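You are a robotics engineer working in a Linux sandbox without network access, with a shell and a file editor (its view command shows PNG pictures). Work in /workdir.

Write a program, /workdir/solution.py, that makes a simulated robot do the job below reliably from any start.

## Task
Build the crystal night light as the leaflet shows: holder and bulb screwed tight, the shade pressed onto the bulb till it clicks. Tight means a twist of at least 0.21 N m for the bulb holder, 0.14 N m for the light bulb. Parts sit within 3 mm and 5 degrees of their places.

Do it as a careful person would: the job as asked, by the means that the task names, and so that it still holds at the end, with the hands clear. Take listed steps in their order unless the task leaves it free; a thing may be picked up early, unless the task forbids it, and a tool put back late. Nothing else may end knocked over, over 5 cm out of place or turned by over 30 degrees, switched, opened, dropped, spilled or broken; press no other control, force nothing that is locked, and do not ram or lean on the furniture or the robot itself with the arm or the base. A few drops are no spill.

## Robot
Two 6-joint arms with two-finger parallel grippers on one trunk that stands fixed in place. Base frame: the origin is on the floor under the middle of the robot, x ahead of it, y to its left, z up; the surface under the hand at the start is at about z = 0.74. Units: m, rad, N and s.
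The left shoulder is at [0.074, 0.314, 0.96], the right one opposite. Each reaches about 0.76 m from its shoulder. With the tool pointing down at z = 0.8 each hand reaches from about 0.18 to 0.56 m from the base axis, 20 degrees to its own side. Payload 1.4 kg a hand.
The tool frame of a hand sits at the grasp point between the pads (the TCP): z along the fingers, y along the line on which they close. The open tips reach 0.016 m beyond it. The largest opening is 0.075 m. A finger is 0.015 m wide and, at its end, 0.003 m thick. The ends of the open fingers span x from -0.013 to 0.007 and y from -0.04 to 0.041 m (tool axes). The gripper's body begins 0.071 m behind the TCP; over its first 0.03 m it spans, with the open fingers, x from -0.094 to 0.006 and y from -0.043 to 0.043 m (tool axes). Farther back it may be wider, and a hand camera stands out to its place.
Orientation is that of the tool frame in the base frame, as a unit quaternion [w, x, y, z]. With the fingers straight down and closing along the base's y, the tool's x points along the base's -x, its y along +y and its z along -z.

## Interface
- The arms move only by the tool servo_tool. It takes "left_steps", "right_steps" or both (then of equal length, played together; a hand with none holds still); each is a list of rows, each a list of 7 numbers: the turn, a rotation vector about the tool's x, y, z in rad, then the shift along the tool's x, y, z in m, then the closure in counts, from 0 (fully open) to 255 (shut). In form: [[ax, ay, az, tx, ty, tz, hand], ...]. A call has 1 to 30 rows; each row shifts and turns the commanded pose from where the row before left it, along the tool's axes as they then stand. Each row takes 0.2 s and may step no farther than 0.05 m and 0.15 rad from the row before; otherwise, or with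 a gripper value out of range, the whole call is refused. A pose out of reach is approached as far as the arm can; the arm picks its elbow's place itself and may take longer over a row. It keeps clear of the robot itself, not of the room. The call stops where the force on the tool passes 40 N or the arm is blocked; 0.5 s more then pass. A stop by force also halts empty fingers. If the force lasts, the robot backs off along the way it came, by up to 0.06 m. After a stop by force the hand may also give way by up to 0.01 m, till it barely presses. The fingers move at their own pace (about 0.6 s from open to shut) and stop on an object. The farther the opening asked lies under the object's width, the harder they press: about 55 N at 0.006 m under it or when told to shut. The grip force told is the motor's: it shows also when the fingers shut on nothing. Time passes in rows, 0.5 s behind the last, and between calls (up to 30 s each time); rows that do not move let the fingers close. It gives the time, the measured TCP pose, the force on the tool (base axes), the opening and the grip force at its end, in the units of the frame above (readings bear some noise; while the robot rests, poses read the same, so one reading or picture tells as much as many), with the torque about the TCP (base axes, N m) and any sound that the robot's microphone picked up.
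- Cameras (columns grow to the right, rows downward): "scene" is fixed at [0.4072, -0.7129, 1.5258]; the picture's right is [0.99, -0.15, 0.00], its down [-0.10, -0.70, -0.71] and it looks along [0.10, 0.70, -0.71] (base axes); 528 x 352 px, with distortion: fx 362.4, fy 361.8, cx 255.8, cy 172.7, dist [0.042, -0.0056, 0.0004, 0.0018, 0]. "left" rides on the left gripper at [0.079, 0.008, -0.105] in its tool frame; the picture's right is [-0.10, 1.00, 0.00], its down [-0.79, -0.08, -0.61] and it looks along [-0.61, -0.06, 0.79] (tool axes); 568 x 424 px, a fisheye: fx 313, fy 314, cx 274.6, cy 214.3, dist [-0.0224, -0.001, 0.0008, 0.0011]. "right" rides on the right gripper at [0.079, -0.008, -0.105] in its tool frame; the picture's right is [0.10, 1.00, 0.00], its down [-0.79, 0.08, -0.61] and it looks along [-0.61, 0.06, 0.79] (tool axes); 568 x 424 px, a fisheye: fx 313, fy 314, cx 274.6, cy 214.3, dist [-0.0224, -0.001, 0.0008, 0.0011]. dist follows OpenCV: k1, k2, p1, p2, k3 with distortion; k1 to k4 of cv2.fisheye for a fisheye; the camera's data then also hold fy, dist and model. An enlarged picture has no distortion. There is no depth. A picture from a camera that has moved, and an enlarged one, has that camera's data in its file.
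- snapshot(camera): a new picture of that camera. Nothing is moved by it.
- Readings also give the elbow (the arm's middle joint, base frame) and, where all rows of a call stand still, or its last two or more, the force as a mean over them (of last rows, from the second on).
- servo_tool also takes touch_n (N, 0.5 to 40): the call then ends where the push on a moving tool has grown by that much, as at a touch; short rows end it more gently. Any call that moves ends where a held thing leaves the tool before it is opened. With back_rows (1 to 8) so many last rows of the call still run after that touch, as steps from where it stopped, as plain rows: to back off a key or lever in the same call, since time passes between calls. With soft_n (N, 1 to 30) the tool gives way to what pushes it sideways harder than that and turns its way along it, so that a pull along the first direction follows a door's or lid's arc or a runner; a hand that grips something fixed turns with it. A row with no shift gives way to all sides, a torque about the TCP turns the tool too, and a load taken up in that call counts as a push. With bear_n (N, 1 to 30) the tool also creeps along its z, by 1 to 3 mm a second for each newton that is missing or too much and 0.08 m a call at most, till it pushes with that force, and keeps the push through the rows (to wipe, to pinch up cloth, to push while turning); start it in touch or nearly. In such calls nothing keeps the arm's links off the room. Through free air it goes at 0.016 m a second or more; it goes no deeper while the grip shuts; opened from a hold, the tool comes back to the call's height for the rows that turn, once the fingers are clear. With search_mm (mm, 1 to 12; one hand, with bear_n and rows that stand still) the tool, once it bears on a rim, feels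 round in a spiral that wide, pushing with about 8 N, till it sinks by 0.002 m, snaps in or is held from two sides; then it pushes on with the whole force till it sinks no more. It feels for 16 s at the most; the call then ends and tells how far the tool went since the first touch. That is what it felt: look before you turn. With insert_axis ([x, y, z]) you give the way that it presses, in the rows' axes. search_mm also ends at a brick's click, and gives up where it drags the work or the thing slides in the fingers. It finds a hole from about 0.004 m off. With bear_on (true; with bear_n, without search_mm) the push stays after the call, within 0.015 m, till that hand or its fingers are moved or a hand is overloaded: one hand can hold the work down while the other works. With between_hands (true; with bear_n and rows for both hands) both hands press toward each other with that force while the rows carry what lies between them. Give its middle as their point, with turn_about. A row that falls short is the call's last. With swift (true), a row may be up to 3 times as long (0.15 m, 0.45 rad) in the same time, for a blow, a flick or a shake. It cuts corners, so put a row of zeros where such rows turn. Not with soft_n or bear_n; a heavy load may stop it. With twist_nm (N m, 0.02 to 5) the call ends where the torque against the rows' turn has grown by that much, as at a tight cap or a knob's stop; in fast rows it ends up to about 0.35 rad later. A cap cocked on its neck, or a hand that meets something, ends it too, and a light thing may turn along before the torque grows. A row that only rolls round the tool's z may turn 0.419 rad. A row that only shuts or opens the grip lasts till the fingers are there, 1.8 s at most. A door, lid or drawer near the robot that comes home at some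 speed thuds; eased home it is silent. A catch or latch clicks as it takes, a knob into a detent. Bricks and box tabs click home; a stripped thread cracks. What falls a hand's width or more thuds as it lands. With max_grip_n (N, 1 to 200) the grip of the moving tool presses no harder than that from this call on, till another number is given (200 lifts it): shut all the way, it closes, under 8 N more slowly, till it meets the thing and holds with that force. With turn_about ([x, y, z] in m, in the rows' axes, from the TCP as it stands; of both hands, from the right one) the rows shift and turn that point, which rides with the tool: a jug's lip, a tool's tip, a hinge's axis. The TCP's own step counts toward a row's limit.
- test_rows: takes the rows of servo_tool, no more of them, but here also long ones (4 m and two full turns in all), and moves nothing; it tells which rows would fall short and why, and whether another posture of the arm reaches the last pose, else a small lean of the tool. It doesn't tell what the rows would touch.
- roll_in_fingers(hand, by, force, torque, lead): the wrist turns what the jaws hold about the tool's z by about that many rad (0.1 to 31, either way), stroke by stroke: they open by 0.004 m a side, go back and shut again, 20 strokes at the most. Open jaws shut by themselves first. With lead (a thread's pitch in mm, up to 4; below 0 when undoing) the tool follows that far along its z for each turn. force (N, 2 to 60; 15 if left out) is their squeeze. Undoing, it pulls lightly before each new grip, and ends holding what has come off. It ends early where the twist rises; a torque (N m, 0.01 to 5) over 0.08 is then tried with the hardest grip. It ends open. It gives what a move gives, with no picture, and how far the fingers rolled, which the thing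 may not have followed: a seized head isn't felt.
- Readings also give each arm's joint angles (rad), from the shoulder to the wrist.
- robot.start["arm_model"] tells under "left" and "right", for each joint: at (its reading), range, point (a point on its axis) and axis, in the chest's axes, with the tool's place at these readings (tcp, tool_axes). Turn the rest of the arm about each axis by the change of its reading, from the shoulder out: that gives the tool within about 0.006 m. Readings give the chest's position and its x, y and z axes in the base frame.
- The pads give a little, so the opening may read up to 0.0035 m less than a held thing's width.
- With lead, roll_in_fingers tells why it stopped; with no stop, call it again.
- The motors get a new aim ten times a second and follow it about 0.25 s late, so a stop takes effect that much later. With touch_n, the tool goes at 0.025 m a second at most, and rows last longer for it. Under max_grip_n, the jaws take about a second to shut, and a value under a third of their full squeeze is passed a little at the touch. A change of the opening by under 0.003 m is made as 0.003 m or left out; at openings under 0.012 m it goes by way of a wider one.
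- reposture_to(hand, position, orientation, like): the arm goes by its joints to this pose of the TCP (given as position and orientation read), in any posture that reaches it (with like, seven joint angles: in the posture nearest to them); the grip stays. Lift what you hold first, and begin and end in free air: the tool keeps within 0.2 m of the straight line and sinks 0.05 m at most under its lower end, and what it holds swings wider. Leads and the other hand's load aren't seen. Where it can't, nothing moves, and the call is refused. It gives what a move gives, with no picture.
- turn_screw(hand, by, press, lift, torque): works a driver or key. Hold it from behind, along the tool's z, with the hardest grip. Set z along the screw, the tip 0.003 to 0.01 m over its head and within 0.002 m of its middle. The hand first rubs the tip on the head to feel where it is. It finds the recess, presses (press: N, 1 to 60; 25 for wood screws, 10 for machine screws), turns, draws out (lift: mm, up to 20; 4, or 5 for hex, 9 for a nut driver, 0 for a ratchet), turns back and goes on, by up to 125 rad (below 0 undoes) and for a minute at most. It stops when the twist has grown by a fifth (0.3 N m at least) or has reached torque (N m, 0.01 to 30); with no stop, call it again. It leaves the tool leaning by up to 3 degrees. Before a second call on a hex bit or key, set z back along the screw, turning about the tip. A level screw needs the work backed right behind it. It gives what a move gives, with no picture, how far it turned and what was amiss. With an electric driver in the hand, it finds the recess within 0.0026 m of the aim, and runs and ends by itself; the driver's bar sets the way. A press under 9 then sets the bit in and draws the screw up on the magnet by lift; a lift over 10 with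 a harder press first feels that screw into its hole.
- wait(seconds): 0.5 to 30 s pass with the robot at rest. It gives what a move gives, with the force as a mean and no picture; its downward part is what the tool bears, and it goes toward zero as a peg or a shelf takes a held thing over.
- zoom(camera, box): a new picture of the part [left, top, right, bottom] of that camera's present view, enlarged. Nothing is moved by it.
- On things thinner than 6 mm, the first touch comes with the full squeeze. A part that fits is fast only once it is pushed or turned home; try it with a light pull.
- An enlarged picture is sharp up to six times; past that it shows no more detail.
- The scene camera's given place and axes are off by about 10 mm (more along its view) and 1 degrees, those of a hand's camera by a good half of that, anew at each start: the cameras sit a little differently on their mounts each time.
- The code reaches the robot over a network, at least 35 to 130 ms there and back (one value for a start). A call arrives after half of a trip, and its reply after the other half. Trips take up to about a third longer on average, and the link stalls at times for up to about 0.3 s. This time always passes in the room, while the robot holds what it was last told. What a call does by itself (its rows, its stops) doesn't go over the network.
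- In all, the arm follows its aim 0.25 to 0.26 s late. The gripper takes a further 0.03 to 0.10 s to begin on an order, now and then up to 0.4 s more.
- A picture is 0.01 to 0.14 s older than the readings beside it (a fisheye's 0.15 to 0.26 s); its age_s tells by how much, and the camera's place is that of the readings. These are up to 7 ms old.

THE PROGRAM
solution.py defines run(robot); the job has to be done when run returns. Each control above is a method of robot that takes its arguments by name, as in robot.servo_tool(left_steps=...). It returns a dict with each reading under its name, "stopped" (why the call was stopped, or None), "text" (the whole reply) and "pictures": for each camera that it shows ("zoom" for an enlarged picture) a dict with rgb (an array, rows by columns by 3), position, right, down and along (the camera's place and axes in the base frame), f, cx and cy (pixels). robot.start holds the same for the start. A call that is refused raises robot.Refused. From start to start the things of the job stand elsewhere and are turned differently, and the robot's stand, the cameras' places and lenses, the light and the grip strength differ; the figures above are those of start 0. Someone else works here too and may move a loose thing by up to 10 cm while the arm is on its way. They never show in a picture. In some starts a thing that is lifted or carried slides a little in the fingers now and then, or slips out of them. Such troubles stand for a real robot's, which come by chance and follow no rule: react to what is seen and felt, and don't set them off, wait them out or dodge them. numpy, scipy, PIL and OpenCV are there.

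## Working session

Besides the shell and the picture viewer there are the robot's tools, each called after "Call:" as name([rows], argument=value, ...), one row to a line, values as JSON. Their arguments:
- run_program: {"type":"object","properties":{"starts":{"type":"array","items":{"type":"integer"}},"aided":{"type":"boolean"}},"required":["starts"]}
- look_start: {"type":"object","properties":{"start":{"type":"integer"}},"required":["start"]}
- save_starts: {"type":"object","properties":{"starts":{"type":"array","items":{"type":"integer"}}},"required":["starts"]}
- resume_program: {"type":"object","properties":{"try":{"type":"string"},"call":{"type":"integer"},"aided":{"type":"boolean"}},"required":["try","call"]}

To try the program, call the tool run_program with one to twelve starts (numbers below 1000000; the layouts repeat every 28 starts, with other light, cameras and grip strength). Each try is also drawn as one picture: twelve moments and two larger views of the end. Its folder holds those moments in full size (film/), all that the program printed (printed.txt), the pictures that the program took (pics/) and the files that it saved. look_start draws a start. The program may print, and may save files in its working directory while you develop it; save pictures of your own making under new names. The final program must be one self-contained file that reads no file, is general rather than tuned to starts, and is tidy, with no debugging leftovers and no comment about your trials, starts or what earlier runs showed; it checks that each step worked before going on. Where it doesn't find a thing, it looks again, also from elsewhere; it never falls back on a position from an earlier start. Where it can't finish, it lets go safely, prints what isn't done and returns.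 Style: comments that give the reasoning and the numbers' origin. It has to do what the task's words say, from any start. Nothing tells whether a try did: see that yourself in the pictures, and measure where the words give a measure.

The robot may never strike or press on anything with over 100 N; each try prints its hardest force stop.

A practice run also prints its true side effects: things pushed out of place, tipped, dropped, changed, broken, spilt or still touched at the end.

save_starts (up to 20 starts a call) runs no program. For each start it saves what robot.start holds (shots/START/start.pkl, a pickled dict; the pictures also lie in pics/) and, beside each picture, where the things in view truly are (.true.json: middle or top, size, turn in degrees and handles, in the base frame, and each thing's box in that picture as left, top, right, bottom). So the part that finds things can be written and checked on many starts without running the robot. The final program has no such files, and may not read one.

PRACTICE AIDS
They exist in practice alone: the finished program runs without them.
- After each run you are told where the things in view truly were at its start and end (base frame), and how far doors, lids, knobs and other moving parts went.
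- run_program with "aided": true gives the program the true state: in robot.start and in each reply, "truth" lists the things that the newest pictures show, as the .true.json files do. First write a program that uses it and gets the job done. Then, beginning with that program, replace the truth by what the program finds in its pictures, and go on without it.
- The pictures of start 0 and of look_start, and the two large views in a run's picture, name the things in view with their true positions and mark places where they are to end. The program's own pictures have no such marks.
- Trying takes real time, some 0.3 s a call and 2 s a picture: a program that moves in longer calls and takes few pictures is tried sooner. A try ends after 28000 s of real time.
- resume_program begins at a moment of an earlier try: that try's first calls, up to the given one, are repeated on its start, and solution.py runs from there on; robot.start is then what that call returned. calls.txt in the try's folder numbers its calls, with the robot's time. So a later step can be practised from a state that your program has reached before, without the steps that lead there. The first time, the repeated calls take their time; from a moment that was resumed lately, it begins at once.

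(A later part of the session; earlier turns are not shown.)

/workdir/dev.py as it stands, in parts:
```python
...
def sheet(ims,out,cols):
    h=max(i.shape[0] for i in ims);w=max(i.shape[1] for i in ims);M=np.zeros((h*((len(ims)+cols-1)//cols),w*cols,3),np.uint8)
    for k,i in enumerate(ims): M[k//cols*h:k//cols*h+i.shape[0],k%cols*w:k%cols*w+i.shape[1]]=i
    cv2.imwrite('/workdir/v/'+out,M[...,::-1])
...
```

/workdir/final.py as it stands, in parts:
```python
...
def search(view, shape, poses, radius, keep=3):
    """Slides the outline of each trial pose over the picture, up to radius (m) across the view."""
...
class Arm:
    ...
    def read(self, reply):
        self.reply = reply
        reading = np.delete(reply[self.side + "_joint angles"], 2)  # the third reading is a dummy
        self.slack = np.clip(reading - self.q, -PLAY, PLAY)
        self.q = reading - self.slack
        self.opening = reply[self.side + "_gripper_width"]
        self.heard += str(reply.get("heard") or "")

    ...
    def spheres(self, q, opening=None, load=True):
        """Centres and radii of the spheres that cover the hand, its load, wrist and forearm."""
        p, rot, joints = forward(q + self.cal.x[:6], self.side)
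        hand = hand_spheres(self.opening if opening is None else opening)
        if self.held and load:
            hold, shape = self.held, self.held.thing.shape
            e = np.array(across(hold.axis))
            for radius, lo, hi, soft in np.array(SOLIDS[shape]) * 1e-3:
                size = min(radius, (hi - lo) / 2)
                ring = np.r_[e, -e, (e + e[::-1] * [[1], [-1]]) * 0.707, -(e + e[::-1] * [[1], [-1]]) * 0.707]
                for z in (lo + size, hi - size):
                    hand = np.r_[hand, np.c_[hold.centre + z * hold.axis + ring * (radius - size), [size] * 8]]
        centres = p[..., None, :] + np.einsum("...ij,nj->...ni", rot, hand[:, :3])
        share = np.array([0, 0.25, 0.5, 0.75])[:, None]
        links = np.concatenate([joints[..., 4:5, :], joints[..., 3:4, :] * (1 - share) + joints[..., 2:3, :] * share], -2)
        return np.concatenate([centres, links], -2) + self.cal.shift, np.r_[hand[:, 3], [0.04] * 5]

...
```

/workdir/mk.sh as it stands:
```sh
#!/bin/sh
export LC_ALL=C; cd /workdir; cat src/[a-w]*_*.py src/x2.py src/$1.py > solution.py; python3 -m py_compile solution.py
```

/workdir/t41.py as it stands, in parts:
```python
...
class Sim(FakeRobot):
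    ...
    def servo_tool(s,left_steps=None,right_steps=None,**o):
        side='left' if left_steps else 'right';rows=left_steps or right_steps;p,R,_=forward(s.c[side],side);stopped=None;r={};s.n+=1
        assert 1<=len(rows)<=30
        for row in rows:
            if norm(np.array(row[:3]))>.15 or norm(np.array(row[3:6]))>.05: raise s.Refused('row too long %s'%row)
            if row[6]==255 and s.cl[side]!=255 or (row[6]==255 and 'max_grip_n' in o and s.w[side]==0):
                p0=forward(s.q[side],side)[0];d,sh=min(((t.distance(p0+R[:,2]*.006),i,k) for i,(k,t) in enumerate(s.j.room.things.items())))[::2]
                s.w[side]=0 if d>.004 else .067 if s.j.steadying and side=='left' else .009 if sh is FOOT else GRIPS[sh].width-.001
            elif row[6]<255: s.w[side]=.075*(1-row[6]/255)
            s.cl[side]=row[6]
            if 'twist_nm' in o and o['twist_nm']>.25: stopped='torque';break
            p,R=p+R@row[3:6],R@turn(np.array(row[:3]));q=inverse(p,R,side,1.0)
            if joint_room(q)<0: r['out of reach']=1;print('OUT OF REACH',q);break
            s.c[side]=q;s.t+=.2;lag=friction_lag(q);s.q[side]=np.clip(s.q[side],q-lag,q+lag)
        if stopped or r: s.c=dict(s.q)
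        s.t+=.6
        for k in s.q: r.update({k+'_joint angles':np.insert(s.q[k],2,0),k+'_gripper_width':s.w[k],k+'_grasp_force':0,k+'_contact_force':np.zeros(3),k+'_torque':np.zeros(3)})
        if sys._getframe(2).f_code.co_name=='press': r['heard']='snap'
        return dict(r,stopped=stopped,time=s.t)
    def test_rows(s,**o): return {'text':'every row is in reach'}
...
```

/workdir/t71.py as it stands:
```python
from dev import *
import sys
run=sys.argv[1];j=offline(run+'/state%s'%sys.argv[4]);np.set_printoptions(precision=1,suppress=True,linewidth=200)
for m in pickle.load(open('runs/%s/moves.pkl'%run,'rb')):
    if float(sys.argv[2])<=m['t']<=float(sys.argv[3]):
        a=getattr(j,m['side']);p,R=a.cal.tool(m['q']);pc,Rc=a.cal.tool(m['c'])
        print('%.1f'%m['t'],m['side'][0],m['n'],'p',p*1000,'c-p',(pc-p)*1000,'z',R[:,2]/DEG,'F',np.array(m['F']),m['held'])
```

```bash
cd /workdir && sed -i 's/for radius, lo, hi, soft in np.array(SOLIDS\[shape\])/for radius, lo, hi, _ in np.array(SOLIDS[shape])/' src/f_arm.py && sed -i "s/return dict(r,stopped=stopped,time=s.t)/return dict(r,stopped=stopped,time=s.t,text='')/" t41.py && (python3 t41.py 1 13 > /tmp/a.txt 2>&1 & python3 t41.py 4 9 > /tmp/b.txt 2>&1; wait); cat /tmp/a.txt /tmp/b.txt | cut -c1-200; ./mk.sh e0; python3 fin.py
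```

```text
--- 1
   end 10 t 487 calls 263 cpu 10
--- 13
   end 10 t 472 calls 254 cpu 9
--- 4
   end 10 t 503 calls 267 cpu 11
--- 9
   end 10 t 503 calls 272 cpu 10
unused in outline eye
unused in outline axis
undefined set() leftovers []
2590 lines; longest 143
```

Call:
run_program(starts=[153,168,169,172,176,178,182,183,184,185,186,187], aided=true)

```text
start 153: the program ran to its end; ended at 998 s after 683 calls; force stops 0; side effects: none; picture: runs/047_start153/film.png
truly, at the start (base frame, m): night light foot middle [0.453, 0.129, 0.838], turned 5.0 degrees; bronze collar middle [0.302, 0.461, 0.754], turned -56.0 degrees; large crystal ball middle [0.454, 0.389, 0.769], turned -50.0 degrees; brass bead middle [0.536, 0.308, 0.754], turned -95.0 degrees; small crystal ball middle [0.376, 0.29, 0.764], turned 48.0 degrees; drip dish middle [0.523, 0.49, 0.759], turned 13.0 degrees; candle sleeve middle [0.404, 0.495, 0.767], turned 79.0 degrees; bulb holder middle [0.283, -0.166, 0.763], turned 19.0 degrees; light bulb middle [0.266, -0.089, 0.764], turned -28.0 degrees; small lampshade middle [0.407, -0.034, 0.794], turned 159.0 degrees; lampshade board middle [0.374, -0.165, 0.751], turned -86.0 degrees; crystal ball board middle [0.416, 0.409, 0.749], turned -81.0 degrees
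truly, at the end (base frame, m): night light foot middle [0.306, 0.078, 0.838], turned 0.0 degrees; bronze collar middle [0.305, 0.078, 0.77], turned 165.0 degrees; large crystal ball middle [0.306, 0.078, 0.797], turned -150.0 degrees; brass bead middle [0.306, 0.078, 0.824], turned -158.0 degrees; small crystal ball middle [0.306, 0.078, 0.846], turned -12.0 degrees; drip dish middle [0.306, 0.077, 0.874], turned -67.0 degrees; candle sleeve middle [0.306, 0.078, 0.904], turned -13.0 degrees; bulb holder middle [0.306, 0.078, 0.942], turned -147.0 degrees; light bulb middle [0.306, 0.078, 0.98], turned 77.0 degrees; small lampshade middle [0.306, 0.078, 1.006], turned 85.0 degrees; crystal ball board middle [0.416, 0.409, 0.749], turned -81.0 degrees; folded blue t-shirt middle [0.415, -0.61, 0.771], turned -89.0 degrees; folded blue t-shirt middle [0.425, -0.606, 0.75], turned -91.0 degrees; lampshade board middle [0.374, -0.165, 0.751], turned -86.0 degrees

start 168: the program ran to its end; ended at 1134 s after 821 calls; force stops 0; side effects: none; picture: runs/047_start168/film.png
truly, at the start (base frame, m): night light foot middle [0.462, 0.001, 0.838], turned -28.0 degrees; bronze collar middle [0.309, 0.271, 0.746], turned 84.0 degrees; large crystal ball middle [0.505, 0.295, 0.769], turned 93.0 degrees; brass bead middle [0.348, 0.17, 0.75], turned -96.0 degrees; small crystal ball middle [0.567, 0.428, 0.758], turned 89.0 degrees; drip dish middle [0.594, 0.269, 0.759], turned 88.0 degrees; candle sleeve middle [0.459, 0.206, 0.767], turned 9.0 degrees; bulb holder middle [0.406, -0.357, 0.763], turned 60.0 degrees; light bulb middle [0.481, -0.183, 0.756], turned -77.0 degrees; small lampshade middle [0.529, -0.346, 0.795], turned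 -84.0 degrees; crystal ball board middle [0.495, 0.247, 0.749], turned -96.0 degrees; lampshade board middle [0.458, -0.345, 0.751], turned -97.0 degrees; folded blue t-shirt middle [0.465, -0.76, 0.771], turned -89.0 degrees
truly, at the end (base frame, m): night light foot middle [0.387, -0.042, 0.838], turned -34.0 degrees; bronze collar middle [0.387, -0.042, 0.77], turned 74.0 degrees; large crystal ball middle [0.387, -0.043, 0.797], turned 21.0 degrees; brass bead middle [0.387, -0.043, 0.824], turned -132.0 degrees; small crystal ball middle [0.387, -0.043, 0.846], turned 46.0 degrees; drip dish middle [0.387, -0.043, 0.874], turned 55.0 degrees; candle sleeve middle [0.387, -0.043, 0.904], turned -31.0 degrees; bulb holder middle [0.387, -0.042, 0.942], turned -157.0 degrees; light bulb middle [0.387, -0.042, 0.98], turned 157.0 degrees; small lampshade middle [0.387, -0.042, 1.006], turned -87.0 degrees; lampshade board middle [0.458, -0.345, 0.751], turned -97.0 degrees; crystal ball board middle [0.495, 0.247, 0.749], turned -96.0 degrees; folded blue t-shirt middle [0.465, -0.76, 0.771], turned -89.0 degrees; folded blue t-shirt middle [0.475, -0.756, 0.75], turned -91.0 degrees

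start 169: the program ran to its end; ended at 1105 s after 749 calls; force stops 0; side effects: none; picture: runs/047_start169/film.png
truly, at the start (base frame, m): night light foot middle [0.539, -0.05, 0.838], turned 137.0 degrees; bronze collar middle [0.324, 0.243, 0.754], turned -90.0 degrees; large crystal ball middle [0.372, -0.007, 0.763], turned 33.0 degrees; brass bead middle [0.4, 0.336, 0.754], turned -117.0 degrees; small crystal ball middle [0.468, 0.14, 0.764], turned -120.0 degrees; drip dish middle [0.485, 0.334, 0.759], turned 4.0 degrees; candle sleeve middle [0.614, 0.254, 0.751], turned -99.0 degrees; bulb holder middle [0.324, -0.19, 0.763], turned 150.0 degrees; light bulb middle [0.308, -0.43, 0.756], turned 36.0 degrees; small lampshade middle [0.446, -0.339, 0.795], turned -51.0 degrees; crystal ball board middle [0.451, 0.225, 0.749], turned -98.0 degrees; lampshade board middle [0.423, -0.306, 0.751], turned -103.0 degrees
truly, at the end (base frame, m): night light foot middle [0.368, -0.09, 0.838], turned 132.0 degrees; bronze collar middle [0.369, -0.09, 0.77], turned 167.0 degrees; large crystal ball middle [0.369, -0.09, 0.797], turned 47.0 degrees; candle sleeve middle [0.368, -0.09, 0.904], turned -106.0 degrees; bulb holder middle [0.368, -0.09, 0.942], turned -173.0 degrees; small lampshade middle [0.368, -0.09, 1.006], turned 23.0 degrees; lampshade board middle [0.423, -0.306, 0.751], turned -103.0 degrees; crystal ball board middle [0.451, 0.225, 0.749], turned -98.0 degrees; folded blue t-shirt middle [0.465, -0.76, 0.771], turned -89.0 degrees; folded blue t-shirt middle [0.475, -0.756, 0.75], turned -91.0 degrees

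start 172: the program ran to its end; ended at 1005 s after 653 calls; force stops 0; side effects: none; picture: runs/047_start172/film.png
truly, at the start (base frame, m): night light foot middle [0.47, 0.039, 0.838], turned 76.0 degrees; bronze collar middle [0.477, 0.426, 0.753], turned -126.0 degrees; large crystal ball middle [0.364, 0.453, 0.769], turned 14.0 degrees; brass bead middle [0.27, 0.211, 0.746], turned 66.0 degrees; small crystal ball middle [0.303, 0.296, 0.764], turned -133.0 degrees; drip dish middle [0.291, 0.369, 0.759], turned -92.0 degrees; candle sleeve middle [0.316, 0.222, 0.751], turned -3.0 degrees; bulb holder middle [0.216, -0.317, 0.755], turned 134.0 degrees; light bulb middle [0.218, -0.153, 0.761], turned 92.0 degrees; small lampshade middle [0.399, -0.267, 0.795], turned 106.0 degrees; crystal ball board middle [0.341, 0.368, 0.749], turned -92.0 degrees; lampshade board middle [0.367, -0.184, 0.751], turned -78.0 degrees; folded blue t-shirt middle [0.365, -0.66, 0.771], turned -89.0 degrees; folded blue t-shirt middle [0.375, -0.656, 0.75], turned -91.0 degrees
truly, at the end (base frame, m): night light foot middle [0.335, 0.007, 0.838], turned 64.0 degrees; bronze collar middle [0.335, 0.007, 0.77], turned 169.0 degrees; large crystal ball middle [0.335, 0.008, 0.797], turned -83.0 degrees; brass bead middle [0.335, 0.007, 0.824], turned 79.0 degrees; drip dish middle [0.335, 0.007, 0.874], turned 110.0 degrees; candle sleeve middle [0.335, 0.007, 0.904], turned -73.0 degrees; bulb holder middle [0.335, 0.007, 0.942], turned -150.0 degrees; light bulb middle [0.335, 0.007, 0.98], turned 171.0 degrees; small lampshade middle [0.335, 0.007, 1.006], turned 111.0 degrees; crystal ball board middle [0.341, 0.368, 0.749], turned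 -92.0 degrees; folded blue t-shirt middle [0.365, -0.66, 0.771], turned -89.0 degrees; folded blue t-shirt middle [0.375, -0.656, 0.75], turned -91.0 degrees; lampshade board middle [0.367, -0.184, 0.751], turned -78.0 degrees

start 176: the program ran to its end; ended at 1117 s after 801 calls; force stops 0; side effects: none; picture: runs/047_start176/film.png
truly, at the start (base frame, m): night light foot middle [0.53, 0.094, 0.838], turned -116.0 degrees; bronze collar middle [0.535, 0.335, 0.754], turned -48.0 degrees; large crystal ball middle [0.451, 0.425, 0.769], turned -22.0 degrees; brass bead middle [0.399, 0.213, 0.754], turned 62.0 degrees; small crystal ball middle [0.368, 0.277, 0.764], turned -73.0 degrees; drip dish middle [0.275, 0.381, 0.757], turned -95.0 degrees; candle sleeve middle [0.541, 0.258, 0.767], turned 160.0 degrees; bulb holder middle [0.282, -0.124, 0.763], turned -94.0 degrees; light bulb middle [0.415, -0.092, 0.764], turned 97.0 degrees; small lampshade middle [0.416, -0.19, 0.795], turned -22.0 degrees; crystal ball board middle [0.416, 0.314, 0.749], turned -87.0 degrees; lampshade board middle [0.39, -0.127, 0.751], turned -95.0 degrees; folded blue t-shirt middle [0.415, -0.66, 0.771], turned -89.0 degrees; folded blue t-shirt middle [0.425, -0.656, 0.75], turned -91.0 degrees
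truly, at the end (base frame, m): night light foot middle [0.314, 0.064, 0.838], turned -121.0 degrees; bronze collar middle [0.313, 0.064, 0.77], turned -131.0 degrees; large crystal ball middle [0.313, 0.064, 0.797], turned -78.0 degrees; brass bead middle [0.313, 0.063, 0.824], turned 0.0 degrees; small crystal ball middle [0.313, 0.064, 0.846], turned -120.0 degrees; drip dish middle [0.314, 0.063, 0.874], turned -69.0 degrees; candle sleeve middle [0.314, 0.064, 0.904], turned 102.0 degrees; bulb holder middle [0.314, 0.064, 0.942], turned -136.0 degrees; light bulb middle [0.314, 0.064, 0.98], turned -171.0 degrees; small lampshade middle [0.314, 0.064, 1.006], turned -9.0 degrees; crystal ball board middle [0.417, 0.314, 0.749], turned -87.0 degrees; folded blue t-shirt middle [0.415, -0.66, 0.771], turned -89.0 degrees; folded blue t-shirt middle [0.425, -0.656, 0.75], turned -91.0 degrees; lampshade board middle [0.39, -0.127, 0.751], turned -95.0 degrees

start 178: the program ran to its end; ended at 983 s after 660 calls; force stops 0; side effects: none; picture: runs/047_start178/film.png
truly, at the start (base frame, m): night light foot middle [0.409, -0.141, 0.838], turned -23.0 degrees; bronze collar middle [0.556, 0.257, 0.754], turned 80.0 degrees; large crystal ball middle [0.335, 0.447, 0.761], turned 161.0 degrees; brass bead middle [0.452, 0.098, 0.754], turned 104.0 degrees; small crystal ball middle [0.536, 0.376, 0.756], turned -12.0 degrees; drip dish middle [0.313, 0.204, 0.752], turned -69.0 degrees; candle sleeve middle [0.434, 0.224, 0.767], turned 102.0 degrees; bulb holder middle [0.331, -0.446, 0.763], turned 122.0 degrees; light bulb middle [0.382, -0.365, 0.764], turned -34.0 degrees; small lampshade middle [0.497, -0.439, 0.795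], turned -51.0 degrees; lampshade board middle [0.452, -0.371, 0.751], turned -99.0 degrees; crystal ball board middle [0.473, 0.193, 0.749], turned -86.0 degrees
truly, at the end (base frame, m): night light foot middle [0.365, -0.098, 0.838], turned -21.0 degrees; bronze collar middle [0.365, -0.098, 0.77], turned 31.0 degrees; large crystal ball middle [0.365, -0.098, 0.797], turned 77.0 degrees; candle sleeve middle [0.365, -0.099, 0.904], turned 37.0 degrees; bulb holder middle [0.365, -0.098, 0.942], turned -171.0 degrees; light bulb middle [0.365, -0.098, 0.98], turned 158.0 degrees; small lampshade middle [0.365, -0.098, 1.006], turned 23.0 degrees; lampshade board middle [0.452, -0.371, 0.751], turned -99.0 degrees; crystal ball board middle [0.473, 0.193, 0.749], turned -86.0 degrees; folded blue t-shirt middle [0.465, -0.81, 0.771], turned -89.0 degrees

start 182: the program ran to its end; ended at 1008 s after 697 calls; force stops 0; side effects: none; picture: runs/047_start182/film.png
truly, at the start (base frame, m): night light foot middle [0.508, -0.002, 0.838], turned -106.0 degrees; bronze collar middle [0.281, 0.356, 0.751], turned -6.0 degrees; large crystal ball middle [0.468, 0.169, 0.769], turned -55.0 degrees; brass bead middle [0.388, 0.186, 0.754], turned -4.0 degrees; small crystal ball middle [0.538, 0.325, 0.764], turned 21.0 degrees; drip dish middle [0.441, 0.362, 0.759], turned -137.0 degrees; candle sleeve middle [0.318, 0.132, 0.767], turned 172.0 degrees; bulb holder middle [0.323, -0.374, 0.763], turned 48.0 degrees; light bulb middle [0.363, -0.205, 0.764], turned 160.0 degrees; small lampshade middle [0.515, -0.212, 0.795], turned -12.0 degrees; crystal ball board middle [0.428, 0.249, 0.749], turned -81.0 degrees; lampshade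 board middle [0.401, -0.266, 0.751], turned -85.0 degrees; folded blue t-shirt middle [0.415, -0.76, 0.771], turned -89.0 degrees; folded blue t-shirt middle [0.425, -0.755, 0.75], turned -91.0 degrees
truly, at the end (base frame, m): night light foot middle [0.405, -0.064, 0.838], turned -98.0 degrees; bronze collar middle [0.405, -0.065, 0.77], turned -88.0 degrees; large crystal ball middle [0.405, -0.064, 0.797], turned -95.0 degrees; brass bead middle [0.405, -0.064, 0.824], turned -34.0 degrees; small crystal ball middle [0.405, -0.064, 0.846], turned -28.0 degrees; drip dish middle [0.405, -0.065, 0.874], turned -178.0 degrees; candle sleeve middle [0.406, -0.065, 0.904], turned -173.0 degrees; bulb holder middle [0.405, -0.064, 0.942], turned 179.0 degrees; light bulb middle [0.405, -0.064, 0.98], turned 163.0 degrees; small lampshade middle [0.405, -0.064, 1.006], turned -47.0 degrees; lampshade board middle [0.401, -0.266, 0.751], turned -85.0 degrees; crystal ball board middle [0.428, 0.249, 0.749], turned -81.0 degrees; folded blue t-shirt middle [0.415, -0.76, 0.771], turned -89.0 degrees; folded blue t-shirt middle [0.425, -0.755, 0.75], turned -91.0 degrees

start 183: the program ran to its end; ended at 1022 s after 705 calls; force stops 0; side effects: none; picture: runs/047_start183/film.png
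truly, at the start (base frame, m): night light foot middle [0.56, -0.061, 0.838], turned 53.0 degrees; bronze collar middle [0.468, 0.182, 0.754], turned -134.0 degrees; large crystal ball middle [0.554, 0.227, 0.769], turned -175.0 degrees; brass bead middle [0.48, 0.329, 0.75], turned -32.0 degrees; small crystal ball middle [0.538, 0.132, 0.764], turned -84.0 degrees; drip dish middle [0.404, 0.259, 0.759], turned 0.0 degrees; candle sleeve middle [0.397, 0.361, 0.759], turned 0.0 degrees; bulb holder middle [0.511, -0.228, 0.763], turned -75.0 degrees; light bulb middle [0.402, -0.22, 0.756], turned 47.0 degrees; small lampshade middle [0.491, -0.368, 0.795], turned -121.0 degrees; crystal ball board middle [0.445, 0.197, 0.749], turned -84.0 degrees; lampshade board middle [0.476, -0.356, 0.751], turned -76.0 degrees
truly, at the end (base frame, m): night light foot middle [0.393, -0.06, 0.838], turned 52.0 degrees; bronze collar middle [0.394, -0.06, 0.77], turned 179.0 degrees; large crystal ball middle [0.393, -0.059, 0.797], turned 132.0 degrees; brass bead middle [0.393, -0.06, 0.824], turned 174.0 degrees; small crystal ball middle [0.393, -0.06, 0.846], turned -120.0 degrees; drip dish middle [0.394, -0.06, 0.874], turned -46.0 degrees; candle sleeve middle [0.394, -0.06, 0.904], turned -63.0 degrees; bulb holder middle [0.393, -0.06, 0.942], turned -149.0 degrees; light bulb middle [0.393, -0.06, 0.98], turned 88.0 degrees; small lampshade middle [0.393, -0.06, 1.006], turned -44.0 degrees; lampshade board middle [0.476, -0.356, 0.751], turned -76.0 degrees; crystal ball board middle [0.445, 0.197, 0.749], turned -84.0 degrees; folded blue t-shirt middle [0.465, -0.76, 0.771], turned -89.0 degrees; folded blue t-shirt middle [0.475, -0.756, 0.75], turned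 -91.0 degrees

start 184: the program ran to its end; ended at 1017 s after 712 calls; force stops 0; side effects: none; picture: runs/047_start184/film.png
truly, at the start (base frame, m): night light foot middle [0.427, 0.008, 0.838], turned 61.0 degrees; bronze collar middle [0.321, 0.252, 0.754], turned -124.0 degrees; large crystal ball middle [0.482, 0.272, 0.769], turned 61.0 degrees; brass bead middle [0.495, 0.424, 0.751], turned 56.0 degrees; small crystal ball middle [0.426, 0.159, 0.756], turned 108.0 degrees; drip dish middle [0.215, 0.414, 0.752], turned 3.0 degrees; candle sleeve middle [0.327, 0.438, 0.751], turned -176.0 degrees; bulb holder middle [0.246, -0.28, 0.763], turned -6.0 degrees; light bulb middle [0.232, -0.078, 0.756], turned -68.0 degrees; small lampshade middle [0.438, -0.292, 0.795], turned 123.0 degrees; lampshade board middle [0.366, -0.28, 0.751], turned -101.0 degrees; crystal ball board middle [0.379, 0.29, 0.749], turned -83.0 degrees; folded blue t-shirt middle [0.365, -0.71, 0.771], turned -89.0 degrees; folded blue t-shirt middle [0.375, -0.706, 0.75], turned -91.0 degrees
truly, at the end (base frame, m): night light foot middle [0.371, -0.028, 0.838], turned 53.0 degrees; bronze collar middle [0.371, -0.027, 0.77], turned -131.0 degrees; large crystal ball middle [0.37, -0.028, 0.797], turned 8.0 degrees; drip dish middle [0.371, -0.028, 0.874], turned -15.0 degrees; candle sleeve middle [0.37, -0.028, 0.904], turned 140.0 degrees; bulb holder middle [0.371, -0.028, 0.942], turned -148.0 degrees; light bulb middle [0.371, -0.028, 0.98], turned -37.0 degrees; small lampshade middle [0.371, -0.028, 1.006], turned 124.0 degrees; crystal ball board middle [0.379, 0.29, 0.749], turned -83.0 degrees; lampshade board middle [0.366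, -0.28, 0.751], turned -101.0 degrees; folded blue t-shirt middle [0.365, -0.71, 0.771], turned -89.0 degrees; folded blue t-shirt middle [0.375, -0.706, 0.75], turned -91.0 degrees

start 185: the program ran to its end; ended at 1067 s after 763 calls; force stops 0; side effects: none; picture: runs/047_start185/film.png
truly, at the start (base frame, m): night light foot middle [0.522, -0.066, 0.838], turned -17.0 degrees; bronze collar middle [0.416, 0.308, 0.754], turned 64.0 degrees; large crystal ball middle [0.338, 0.29, 0.769], turned -30.0 degrees; brass bead middle [0.312, 0.205, 0.751], turned -144.0 degrees; small crystal ball middle [0.674, 0.179, 0.758], turned -101.0 degrees; drip dish middle [0.4, 0.207, 0.759], turned -77.0 degrees; candle sleeve middle [0.346, 0.106, 0.767], turned -95.0 degrees; bulb holder middle [0.308, -0.264, 0.763], turned 8.0 degrees; light bulb middle [0.401, -0.465, 0.764], turned -112.0 degrees; small lampshade middle [0.544, -0.249, 0.792], turned 168.0 degrees; crystal ball board middle [0.449, 0.218, 0.749], turned -77.0 degrees; lampshade board middle [0.436, -0.373, 0.751], turned -84.0 degrees
truly, at the end (base frame, m): night light foot middle [0.397, -0.055, 0.838], turned -8.0 degrees; bronze collar middle [0.397, -0.055, 0.77], turned -4.0 degrees; large crystal ball middle [0.397, -0.055, 0.797], turned -79.0 degrees; brass bead middle [0.398, -0.055, 0.824], turned -144.0 degrees; small crystal ball middle [0.398, -0.055, 0.846], turned -94.0 degrees; drip dish middle [0.398, -0.056, 0.874], turned -107.0 degrees; candle sleeve middle [0.397, -0.056, 0.904], turned -97.0 degrees; bulb holder middle [0.397, -0.055, 0.942], turned -160.0 degrees; light bulb middle [0.397, -0.055, 0.98], turned 156.0 degrees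; small lampshade middle [0.397, -0.055, 1.006], turned 114.0 degrees; lampshade board middle [0.436, -0.373, 0.751], turned -84.0 degrees; crystal ball board middle [0.449, 0.218, 0.749], turned -77.0 degrees

start 186: the program ran to its end; ended at 913 s after 622 calls; force stops 0; side effects: none; picture: runs/047_start186/film.png
truly, at the start (base frame, m): night light foot middle [0.305, -0.028, 0.838], turned -168.0 degrees; bronze collar middle [0.262, 0.353, 0.754], turned -73.0 degrees; large crystal ball middle [0.555, 0.294, 0.761], turned 37.0 degrees; brass bead middle [0.372, 0.223, 0.754], turned 32.0 degrees; small crystal ball middle [0.407, 0.329, 0.764], turned -160.0 degrees; drip dish middle [0.26, 0.243, 0.759], turned -164.0 degrees; candle sleeve middle [0.345, 0.324, 0.767], turned -73.0 degrees; bulb holder middle [0.392, -0.39, 0.763], turned 60.0 degrees; light bulb middle [0.335, -0.484, 0.756], turned -93.0 degrees; small lampshade middle [0.392, -0.238, 0.795], turned 46.0 degrees; crystal ball board middle [0.35, 0.231, 0.749], turned -96.0 degrees; lampshade board middle [0.361, -0.294, 0.751], turned -66.0 degrees
truly, at the end (base frame, m): night light foot middle [0.302, -0.029, 0.838], turned -174.0 degrees; bronze collar middle [0.302, -0.03, 0.77], turned -87.0 degrees; large crystal ball middle [0.302, -0.03, 0.797], turned -45.0 degrees; brass bead middle [0.302, -0.029, 0.824], turned -3.0 degrees; small crystal ball middle [0.302, -0.029, 0.846], turned 103.0 degrees; drip dish middle [0.302, -0.03, 0.874], turned -141.0 degrees; candle sleeve middle [0.302, -0.03, 0.904], turned -131.0 degrees; bulb holder middle [0.302, -0.029, 0.942], turned -148.0 degrees; light bulb middle [0.302, -0.029, 0.98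], turned -49.0 degrees; small lampshade middle [0.302, -0.029, 1.006], turned 35.0 degrees; lampshade board middle [0.361, -0.294, 0.751], turned -66.0 degrees; crystal ball board middle [0.35, 0.231, 0.749], turned -96.0 degrees; folded blue t-shirt middle [0.365, -0.76, 0.771], turned -89.0 degrees; folded blue t-shirt middle [0.375, -0.755, 0.75], turned -91.0 degrees

start 187: the program ran to its end; ended at 1090 s after 772 calls; force stops 0; side effects: none; picture: runs/047_start187/film.png
truly, at the start (base frame, m): night light foot middle [0.42, 0.024, 0.838], turned 45.0 degrees; bronze collar middle [0.533, 0.413, 0.751], turned -98.0 degrees; large crystal ball middle [0.284, 0.37, 0.769], turned 177.0 degrees; brass bead middle [0.428, 0.474, 0.746], turned -15.0 degrees; small crystal ball middle [0.501, 0.273, 0.764], turned 1.0 degrees; drip dish middle [0.385, 0.339, 0.759], turned -121.0 degrees; candle sleeve middle [0.413, 0.226, 0.767], turned 69.0 degrees; bulb holder middle [0.449, -0.145, 0.763], turned -100.0 degrees; light bulb middle [0.289, -0.176, 0.764], turned -59.0 degrees; small lampshade middle [0.434, -0.317, 0.795], turned -70.0 degrees; crystal ball board middle [0.405, 0.309, 0.749], turned -83.0 degrees; lampshade board middle [0.389, -0.208, 0.751], turned -96.0 degrees
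truly, at the end (base frame, m): night light foot middle [0.364, -0.016, 0.838], turned 35.0 degrees; bronze collar middle [0.364, -0.016, 0.77], turned 140.0 degrees; large crystal ball middle [0.364, -0.016, 0.797], turned 170.0 degrees; brass bead middle [0.364, -0.016, 0.824], turned -101.0 degrees; small crystal ball middle [0.364, -0.016, 0.846], turned -54.0 degrees; drip dish middle [0.364, -0.016, 0.874], turned 172.0 degrees; candle sleeve middle [0.364, -0.016, 0.904], turned 16.0 degrees; bulb holder middle [0.364, -0.016, 0.942], turned -146.0 degrees; light bulb middle [0.364, -0.016, 0.98], turned 135.0 degrees; small lampshade middle [0.364, -0.016, 1.006], turned 11.0 degrees; crystal ball board middle [0.405, 0.309, 0.749], turned -83.0 degrees; folded blue t-shirt middle [0.415, -0.66, 0.771], turned -89.0 degrees; folded blue t-shirt middle [0.425, -0.655, 0.75], turned -91.0 degrees; lampshade board middle [0.389, -0.208, 0.751], turned -96.0 degrees
```

```bash
cd /workdir; for d in runs/047_start*; do echo "== $d $(grep -c HEARD $d/log.txt) $(grep -h HEARD $d/log.txt | tr -d '\n') $(cat $d/printed.txt | head -3)"; grep -h "TROUBLE\|out of reach" $d/log.txt | cut -c1-160; done; cat > t85.py <<'EOF'
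import glob,re,sys
for d in sorted(glob.glob('runs/%s/log.txt'%sys.argv[1])):
    L=open(d).read().split('\n');out={'0.42':[],'0.32':[]}
    for i,l in enumerate(L):
        g=re.search(r'stroke (0.42|0.32) (\S+) \[[^\]]*\] (\S+) (\S+) (\S+) (\S+)',l)
        if g:
            y=[int(v) for v in re.findall(r' y(-?\d+)',L[i+1])] if 'TRUTH' in L[i+1] else []
            stop='torque' in L[i-1]
            out[g[1]].append('%d%s(T%s w%.0f y%s)'%(float(g[2]),'!' if stop else '',g[4],float(g[5])*57.3,'/'.join(map(str,y))))
    print(d[9:-8],'H',len(out['0.42']),*out['0.42'][-4:]);print('         B',len(out['0.32']),*out['0.32'][-3:])
EOF
python3 t85.py '047_*'
```

```text
== runs/047_start153 1   HEARD snap 
== runs/047_start168 1   HEARD snap 
182 TROUBLE the large crystal ball is not where it was
445 TROUBLE the drip dish is not where it was
== runs/047_start169 1   HEARD snap 
460 TROUBLE the candle sleeve is not where it was
== runs/047_start172 1   HEARD snap 
== runs/047_start176 2   HEARD thud  HEARD snap 
186 TROUBLE the large crystal ball is not where it was
254 TROUBLE the large crystal ball is not where it was
460 TROUBLE the drip dish is not where it was
1022 TROUBLE the small lampshade is not where it was
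== runs/047_start178 1   HEARD snap 
== runs/047_start182 1   HEARD snap 
150 TROUBLE the bronze collar is not where it was
== runs/047_start183 1   HEARD snap 
441 TROUBLE the bulb holder is not where it was
459 TROUBLE the bulb holder is not where it was
== runs/047_start184 1   HEARD snap 
== runs/047_start185 1   HEARD snap 
119 TROUBLE the bronze collar is not where it was
== runs/047_start186 1   HEARD snap 
== runs/047_start187 1   HEARD snap 
121 TROUBLE the bronze collar is not where it was
134 TROUBLE the bronze collar is not where it was
549 TROUBLE the night light foot is not where it was
start153 H 4 51(T0.14 w-1 y3/-81) 49(T0.32 w-2 y2/-131) 3!(T-0.04 w0 y2/-135) 1!(T-0.07 w0 y2/-138)
         B 6 51(T0.29 w-1 y0/94) 15!(T-0.13 w0 y0/79) 0!(T-0.12 w0 y-1/77)
start168 H 10 49(T0.33 w-3 y-30/-117) 25!(T-0.03 w0 y-31/-142) 1!(T-0.08 w0 y-32/-145) 0!(T-0.03 w0 y-32/-146)
         B 7 43!(T-0.08 w0 y-33/161) 0!(T-0.09 w0 y-34/159) 0!(T0 w0 y-34/157)
start169 H 10 49(T0.21 w-2 y135/-110) 48(T0.43 w-3 y133/-158) 3!(T-0.07 w0 y133/-162) 1!(T-0.01 w0 y133/-165)
         B 7 45!(T0.02 w0 y132/158) 1!(T-0.1 w0 y131/156) 1!(T-0.06 w0 y131/154)
start172 H 7 50(T0.19 w-2 y69/-90) 49(T0.36 w-3 y65/-138) 4!(T-0.1 w0 y65/-143) 2!(T-0.02 w0 y65/-146)
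         B 4 49(T0.24 w-2 y64/-176) 8!(T0.03 w0 y64/175) 3!(T-0.04 w0 y63/170)
start176 H 5 49(T0.28 w-3 y-120/-103) 24!(T-0.14 w0 y-120/-127) 0!(T-0.12 w0 y-121/-129) 1!(T-0.08 w0 y-120/-131)
         B 4 50(T0.22 w-2 y-120/-156) 12!(T-0.08 w0 y-120/-169) 0!(T-0.09 w0 y-121/-171)
start178 H 7 50(T0.18 w-1 y-20/-106) 48(T0.37 w-3 y-20/-155) 13!(T-0.12 w0 y-20/-168) 0!(T-0.08 w0 y-21/-171)
         B 4 49(T0.24 w-2 y-21/167) 4!(T0.02 w0 y-21/162) 3!(T-0.15 w0 y-22/157)
start182 H 8 48(T0.28 w-3 y-96/-151) 22!(T-0.02 w0 y-97/-173) 1!(T-0.16 w0 y-97/-176) 1!(T-0.15 w0 y-97/-179)
         B 4 48(T0.25 w-3 y-98/174) 7!(T0 w0 y-98/166) 2!(T-0.15 w0 y-99/162)
start183 H 10 50(T0.28 w-2 y54/-120) 21!(T-0.17 w0 y54/-141) 0!(T-0.12 w0 y54/-144) 0!(T-0.11 w0 y53/-147)
         B 4 48(T0.25 w-3 y52/95) 3!(T-0.03 w0 y52/91) 1!(T-0.03 w0 y52/88)
start184 H 4 51(T0.1 w-1 y56/-84) 49(T0.3 w-2 y56/-133) 7!(T0.03 w0 y56/-141) 2!(T-0.03 w0 y56/-144)
         B 7 22!(T-0.02 w0 y53/-30) 2!(T-0.11 w0 y52/-34) 1!(T-0.06 w0 y52/-37)
start185 H 4 50(T0.08 w-1 y-7/-85) 49(T0.33 w-2 y-7/-134) 16!(T-0.15 w0 y-7/-150) 0!(T-0.08 w0 y-7/-153)
         B 4 49(T0.21 w-2 y-8/176) 17!(T-0.12 w0 y-8/157) 0!(T-0.05 w0 y-8/155)
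start186 H 7 50(T0.22 w-1 y-171/-88) 48!(T-0.04 w0 y-172/-135) 2!(T-0.04 w0 y-172/-137) 2!(T0.04 w0 y-173/-141)
         B 7 40!(T-0.08 w0 y-173/-46) 0!(T-0.01 w0 y-174/-47) 0!(T-0.09 w0 y-173/-49)
start187 H 4 50(T0.12 w-2 y40/-76) 48(T0.3 w-3 y39/-125) 13!(T-0.23 w0 y38/-140) 0!(T-0.02 w0 y37/-142)
         B 8 21!(T-0.06 w0 y35/141) 1!(T-0.08 w0 y35/138) 1!(T-0.03 w0 y35/135)
```

```bash
cd /workdir && for d in runs/047_start{168,169,176,182,183,185,187}; do echo "== $d"; grep -h -B3 -A4 "TROUBLE" $d/log.txt | grep -v "margin\|LOCATE\|^--" | cut -c1-130; done
```

```text
== runs/047_start168
178 at grasp [-1.2  0.2 -1.1]
180 gripped 0.0452 15.1
  STOP stopped in row 4 (left hand): the held thing left the tool; the commanded pose is now the measured one
182 TROUBLE the large crystal ball is not where it was
184 #62 l ball 0.29/1.00 new [502.7 297.2 777.9] 6.965 13.06 0.502 0.6999
184 #63 l ball 0.69/1.00 new [504.2 298.3 767.8] 0.9661 -0.8809 0.7471 0.56
184    TRUTH l ball [504 295 769] t0 y95;
442 at grasp [0.7 0.6 0.2]
444 gripped 0.0212 13.5
  STOP stopped in row 5 (left hand): the held thing left the tool; the commanded pose is now the measured one
445 TROUBLE the drip dish is not where it was
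453 #125 p dish 0.76/1.00 new [601.4 289.2 759.6] 0.7553 4.431 0.9208 0.56
453    TRUTH p dish [602 285 759] t0 y85;
457 #128 p dish 0.80/1.00 inspect [ 0.1 -1.8 -0.6] 0.3216 0.4368
== runs/047_start169
451 === grasp candle sleeve left shift 0.9847 (-80, np.int64(1)) 11.88
451    TRUTH sleeve [614 254 751] t90 y-99;
460 #122 sleeve 0.33/0.98 measure [8.2 5.2 6.6] 42.95
460 TROUBLE the candle sleeve is not where it was
464 #123 sleeve 0.35/1.00 new [533.2 264.3 745.5] 88.6 -13.47 0.4589 0.56
467 #125 sleeve 0.89/0.70 new [623.6 254.2 748.6] 91.74 -2.467 0.7576 0.56
467    TRUTH sleeve [614 254 751] t90 y-99;
== runs/047_start176
183 way 0.4528 -40 0.002
  STOP stopped in row 5 (left hand): the held thing left the tool; the commanded pose is now the measured one
  HEARD thud
186 TROUBLE the large crystal ball is not where it was
189 #59 l ball 0.63/1.00 new [420.2   9.8 755.9] 4.499 -9.757 0.8706 0.56
189    TRUTH l ball [418  15 763] t145 y-17;
195 #62 l ball 0.70/1.00 inspect [-4.7  4.9  8.1] 2.494 6.844
249 at grasp [0.4 0.1 0.1]
251 gripped 0.0441 17.1
  STOP stopped in row 5 (left hand): the held thing left the tool; the commanded pose is now the measured one
254 TROUBLE the large crystal ball is not where it was
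262 #75 l ball 0.49/1.00 new [395.6 143.8 818. ] 1.742 61.75 0.6775 0.7453
262 #76 l ball 0.70/1.00 new [425.2 127.  762.3] 1.727 1.483 0.8253 0.56
262    TRUTH l ball [425 129 761] t180 y-35;
456 === grasp drip dish left  0.6241 (40, np.int64(2)) 40
456    TRUTH p dish [426 141 751] t0 y-53;
460 #124 p dish 0.14/1.00 measure [-15.8  -8.1  20.2] 24.2
460 TROUBLE the drip dish is not where it was
464 #125 p dish 0.78/1.00 new [447.8  60.2 753.2] 0.5762 2.541 0.9249 0.56
464    TRUTH p dish [447  61 751] t0 y-54;
469 #128 p dish 0.82/1.00 inspect [ 1.8 -1.  -1.1] 0.8001 0.4742
1019 at grasp [-0.1 -0.3  0.9]
1020 gripped 0.0137 28.6
  STOP stopped in row 5 (right hand): the held thing left the tool; the commanded pose is now the measured one
1022 TROUBLE the small lampshade is not where it was
1030 #203 pshade 0.82/1.00 new [ 428.7 -184.9  793.1] 1.13 -2.619 0.8769 0.56
1030    TRUTH pshade [ 429 -188  795] t0 y-25;
1034 #206 pshade 0.82/1.00 inspect [0.4 0.5 1.1] 0.948 0.4212
== runs/047_start182
145 #52 collar 0.90/0.89 hold [-1.4 -0.  -0.1] 0.2919 [-2.1 -0.   9.9] 39.79 -0.1564
145 way 0.5075 0 0.002
  STOP stopped in row 10 (left hand): the held thing left the tool; the commanded pose is now the measured one
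150 TROUBLE the bronze collar is not where it was
152 #53 collar 0.90/1.00 new [334.4 279.9 754.8] 1.063 0.9984 0.9149 0.56
152    TRUTH collar [338 281 754] t0 y-21;
158 #56 collar 0.92/1.00 inspect [-0.3  1.6  0.7] 0.4937 0.5792
== runs/047_start183
438 === grasp bulb holder right  1.46 (90, np.int64(0)) 0.008777
438    TRUTH holder [ 511 -228  763] t90 y-75;
441 #122 holder 0.33/1.00 measure [-10.2  -1.5  -9.6] 4.425
441 TROUBLE the bulb holder is not where it was
445 #123 pshade 0.64/1.00 new [ 490.7 -362.6  803.6] 1.836 7.149 0.802 0.6
445 #124 holder 0.34/1.00 new [ 535.1 -231.9  771.6] 95.74 7.261 0.5325 0.56
448 #126 holder 0.79/1.00 new [ 506.6 -224.5  763.6] 90.17 4.594 0.6365 0.56
454    TRUTH holder [ 511 -228  763] t90 y-75;
457 #131 holder 0.86/0.98 measure [-12.   -3.   -7.8] 2.513
459 #132 holder 0.24/0.68 measure [13.2 -8.8 -2.2] 13.23
459 TROUBLE the bulb holder is not where it was
468 #133 holder 0.79/1.00 new [ 511.4 -226.   762.1] 89.9 3.038 0.8001 0.56
468 #134 holder 0.31/1.00 new [357.1 -80.3 772.9] 91.37 13.47 0.4637 0.8193
468    TRUTH holder [ 515 -228  763] t90 y-69;
== runs/047_start185
113    TRUTH collar [416 308 754] t0 y64;
118 #44 collar 0.95/1.00 measure [ 0.5 -0.  -0.3] 0.1327
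119 #45 collar 0.35/0.75 measure [  6.2 -12.5   9.5] 14.61
119 TROUBLE the bronze collar is not where it was
129 #46 collar 0.89/1.00 new [461.1 290.5 754. ] 0.9465 0.193 0.8949 0.56
129    TRUTH collar [463 288 754] t0 y66;
133 #48 l ball 0.23/1.00 new [690.4 171.2 739.6] 6.486 -21.83 0.4419 0.7125
== runs/047_start187
119 #45 collar 0.94/0.91 hold [ 1.3  0.1 -0.4] 0.4173 [0.9 0.1 8.9] 39.73 -0.07008
119 way 0.6433 0 0.012
  STOP stopped in row 6 (left hand): the held thing left the tool; the commanded pose is now the measured one
121 TROUBLE the bronze collar is not where it was
123 #46 collar 0.81/1.00 new [546.4 343.3 744.7] 0.9655 -1.135 0.825 0.56
123    TRUTH collar [550 342 746] t0 y-105;
129 #49 collar 0.93/1.00 inspect [-4.5  3.6 -6.6] 2.518 1.631
129 === grasp bronze collar left  2.279 (25, np.int64(5)) 25
129    TRUTH collar [550 342 746] t0 y-105;
134 #50 collar 0.34/1.00 measure [18.3  1.9  3.6] 24.87
134 TROUBLE the bronze collar is not where it was
142 #51 collar 0.82/1.00 new [545.6 344.6 742.4] 0.74 -3.318 0.8037 0.56
142    TRUTH collar [550 342 746] t0 y-105;
147 #54 collar 0.83/1.00 inspect [4.9 0.2 1.6] 0.5322 0.2554
533   gap 3.604
544   stroke 0.22 126.3 [ -0.4 -11.8  24. ] 0.0064 0.04 -0.06114 0.01 None
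544    TRUTH t foot [365 -11 838] t0 y43; holder [365 -11 947] t0 y59;
549 TROUBLE the night light foot is not where it was
569 #145 t foot 0.76/0.59 new [363.7 -14.3 737. ] 1.879 -2.995 0.8462 0.48
569    TRUTH t foot [365 -11 838] t0 y43;
575 #147 p dish 0.78/0.70 measure [10.1 -0.9  1.8] 0.1357
```

```bash
cd /workdir && grep -n -B14 "^549 TROUBLE" runs/047_start187/log.txt | cut -c1-170; python3 t71.py 047_start187 515 548 1 | cut -c1-200; echo; python3 t71.py 047_start187 126 136 1; echo; python3 t71.py 047_start183 434 461 1; echo; python3 t71.py 047_start169 448 462 1
```

```text
250-507    TRUTH t foot [365 -11 838] t0 y43; holder [365 -11 948] t0 y-171;
251-507 #139 holder 0.73/0.93 on lamp [-5.3  2.3 -3.7]
252-516 #140 p dish 0.77/0.68 measure [  5.9 -14.6  -8.4] 0.9986
253-520 #141 p dish 0.81/0.70 measure [-1.1 -0.2 -0.8] 0.7933
254-526 steady [-0.5 -0.4 -1.6] -29.08
255-527 steadied 0.0652
256-527    TRUTH t foot [365 -11 838] t0 y43; p dish [365 -11 874] t0 y179;
257-531 #142 holder 0.79/0.95 measure [-11.7   6.4   6.7] 1.049
258-531 screw 25 65 -65
259-533 #143 sleeve 0.80/0.73 measure [-1.5 -0.1  6.6] 0.6522
260-533 #144 holder 0.78/0.95 measure [ 0.5  0.7 -0.9] 1.06
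261-533   gap 3.604
262-544   stroke 0.22 126.3 [ -0.4 -11.8  24. ] 0.0064 0.04 -0.06114 0.01 None
263-544    TRUTH t foot [365 -11 838] t0 y43; holder [365 -11 947] t0 y59;
264:549 TROUBLE the night light foot is not where it was
516.4 l 16 p [345.7  59.1 867.4] c-p [-3.7 -2.  -4.5] z [ 15.1 -54.9  -6.2] F [ 1.2 -0.8  0.7] False
518.5 l 5 p [364.7  21.  860.6] c-p [ -1.8  -2.3 -12.4] z [ 15.5 -54.8  -6. ] F [-1.8  0.5  1.5] False
519.6 l 2 p [362.5  19.4 858.6] c-p [ -1.9  -2.  -12.4] z [ 15.1 -54.9  -6.3] F [-1.1  0.9  0.3] False
521.0 l 2 p [364.3   2.2 858.9] c-p [ -0.1  -1.7 -13.3] z [ 14.9 -55.   -6.3] F [0.2 0.6 2.1] False
522.1 l 2 p [365.    3.  855.5] c-p [  1.9  -1.7 -10.2] z [ 15.4 -54.8  -6.6] F [0.1 0.4 1.6] False
523.3 l 2 p [365.9   2.8 857. ] c-p [ 4.4 -3.1 -2.7] z [ 15.4 -54.8  -6.2] F [-0.6  0.9  1.8] False
524.6 l 3 p [370.5  -8.3 859.8] c-p [ -1.5  -2.5 -14.1] z [ 15.4 -54.9  -6.1] F [-0.7  1.   2. ] False
525.8 l 2 p [368.9  -9.5 856.9] c-p [ -1.6  -2.  -12.8] z [ 15.1 -54.9  -6.5] F [-0.8  0.5  0.6] False
527.0 l 0 p [368.6  -9.5 856.1] c-p [ -1.3  -2.  -12. ] z [ 15.1 -54.9  -6.6] F [-0.4  1.1  1.4] False
528.8 r 6 p [ 385.6 -275.5 1016.6] c-p [12.1  2.1  7.9] z [ 36.4   3.4 -44.1] F [-1.5  0.  -1. ] False
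531.2 r 7 p [372.6 -25.3 987. ] c-p [-4.7  7.7 -8. ] z [ 19.5  15.7 -51.5] F [-1.  -2.8  0.3] False
533.2 r 2 p [370.2 -24.6 985.4] c-p [-18.4  18.6 -21. ] z [ 22.1  15.9 -50.4] F [ 2.5 -3.7  9.5] False
536.7 r 9 p [379.3  -4.5 986.4] c-p [-17.8  -8.2 -32.9] z [ -0.9  26.6 -50.7] F [ 0.1 -1.9  7.4] False
543.7 r 18 p [355.3 -20.5 983.2] c-p [  0.8  13.7 -29.2] z [ 25.1  -9.8 -50.6] F [-2.9 -4.5  8.9] False
546.3 r 9 p [355.1 -21.2 984.5] c-p [ 0.2  0.7 -1.3] z [ 25.2 -10.  -50.5] F [ 0.7 -0.9 -0.2] False
547.4 r 0 p [351.8 -28.6 984.9] c-p [ 3.4  8.1 -1.7] z [ 24.9 -11.4 -50.3] F [ 1.1 -1.1  3.1] False

128.7 l 9 p [553.6 321.  829.1] c-p [ -3.7  -3.8 -16.6] z [  3.9  -4.5 -57. ] F [ 0.3 -0.9  1. ] False
133.7 l 9 p [518.7 337.9 779.6] c-p [19.3 11.1 24.8] z [ 21.4  -0.3 -53.1] F [-0.2 -0.9 -0.7] False

435.5 r 9 p [ 460.5 -192.6  993.4] c-p [-2.  -1.4 -8. ] z [ 19.5   4.6 -53.7] F [-2.7 -0.5 -1.9] False
437.8 r 4 p [ 509.9 -213.3  864.9] c-p [  3.5  -7.1 -10.1] z [ 10.    2.1 -56.4] F [-3.8 -1.3 -0.8] False
441.3 r 4 p [ 517.4 -221.5  820.8] c-p [ -8.3 -13.4 -15.7] z [  1.6   0.4 -57.3] F [1.7 1.1 0.7] False
444.9 r 7 p [ 451.1 -200.1  975.7] c-p [ 8.5  1.7 19. ] z [ 15.5   3.2 -55.1] F [-0.9 -1.4 -1.5] False
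448.3 r 3 p [ 423.9 -298.   978.1] c-p [-2.7 -3.4 -1.7] z [  4.7   0.4 -57.1] F [-3.8  0.1 -1.2] False
451.3 r 3 p [ 460.5 -193.9  984.7] c-p [-0.9 -4.3 10. ] z [ 18.2   4.2 -54.2] F [3.9 0.6 1.4] False
453.6 r 4 p [ 505.5 -214.6  856. ] c-p [ 7.5 -5.7  0.1] z [  8.4   1.9 -56.6] F [-3.8  0.   0.1] False
457.1 r 4 p [ 512.1 -222.   811.4] c-p [ -3.  -12.2  -5.9] z [ -0.3   0.1 -57.3] F [1.  0.4 1.3] False
459.0 r 4 p [ 490.6 -226.   779. ] c-p [11.9 -7.6  6.4] z [ -1.7  -0.1 -57.3] F [0.4 0.1 2.5] False

448.7 l 8 p [456.2 199.2 992. ] c-p [ 3.4  1.3 -5. ] z [ 19.   -4.1 -53.9] F [-1.7  0.9 -1.1] False
451.3 l 6 p [591.2 253.1 842. ] c-p [ 9.2  0.1 -4.7] z [ 23.8  -1.8 -52.1] F [-2.6  0.4  0.1] False
460.3 l 6 p [610.3 253.6 804.5] c-p [ -4.    5.  -10.5] z [ 12.   -1.7 -56. ] F [-4.2  1.   0. ] False
```

```bash
cd /workdir && python3 - <<'EOF'
from dev import *
ims=[cv2.resize(cv2.imread('runs/047_start%d/d%03d.jpg'%a)[...,::-1],(300,300)) for a in [(169,122),(183,122),(183,131),(183,132),(187,49),(187,50),(187,143),(187,144)]]
sheet(ims,'a.png',4)
EOF
```

```text
(no output)
```

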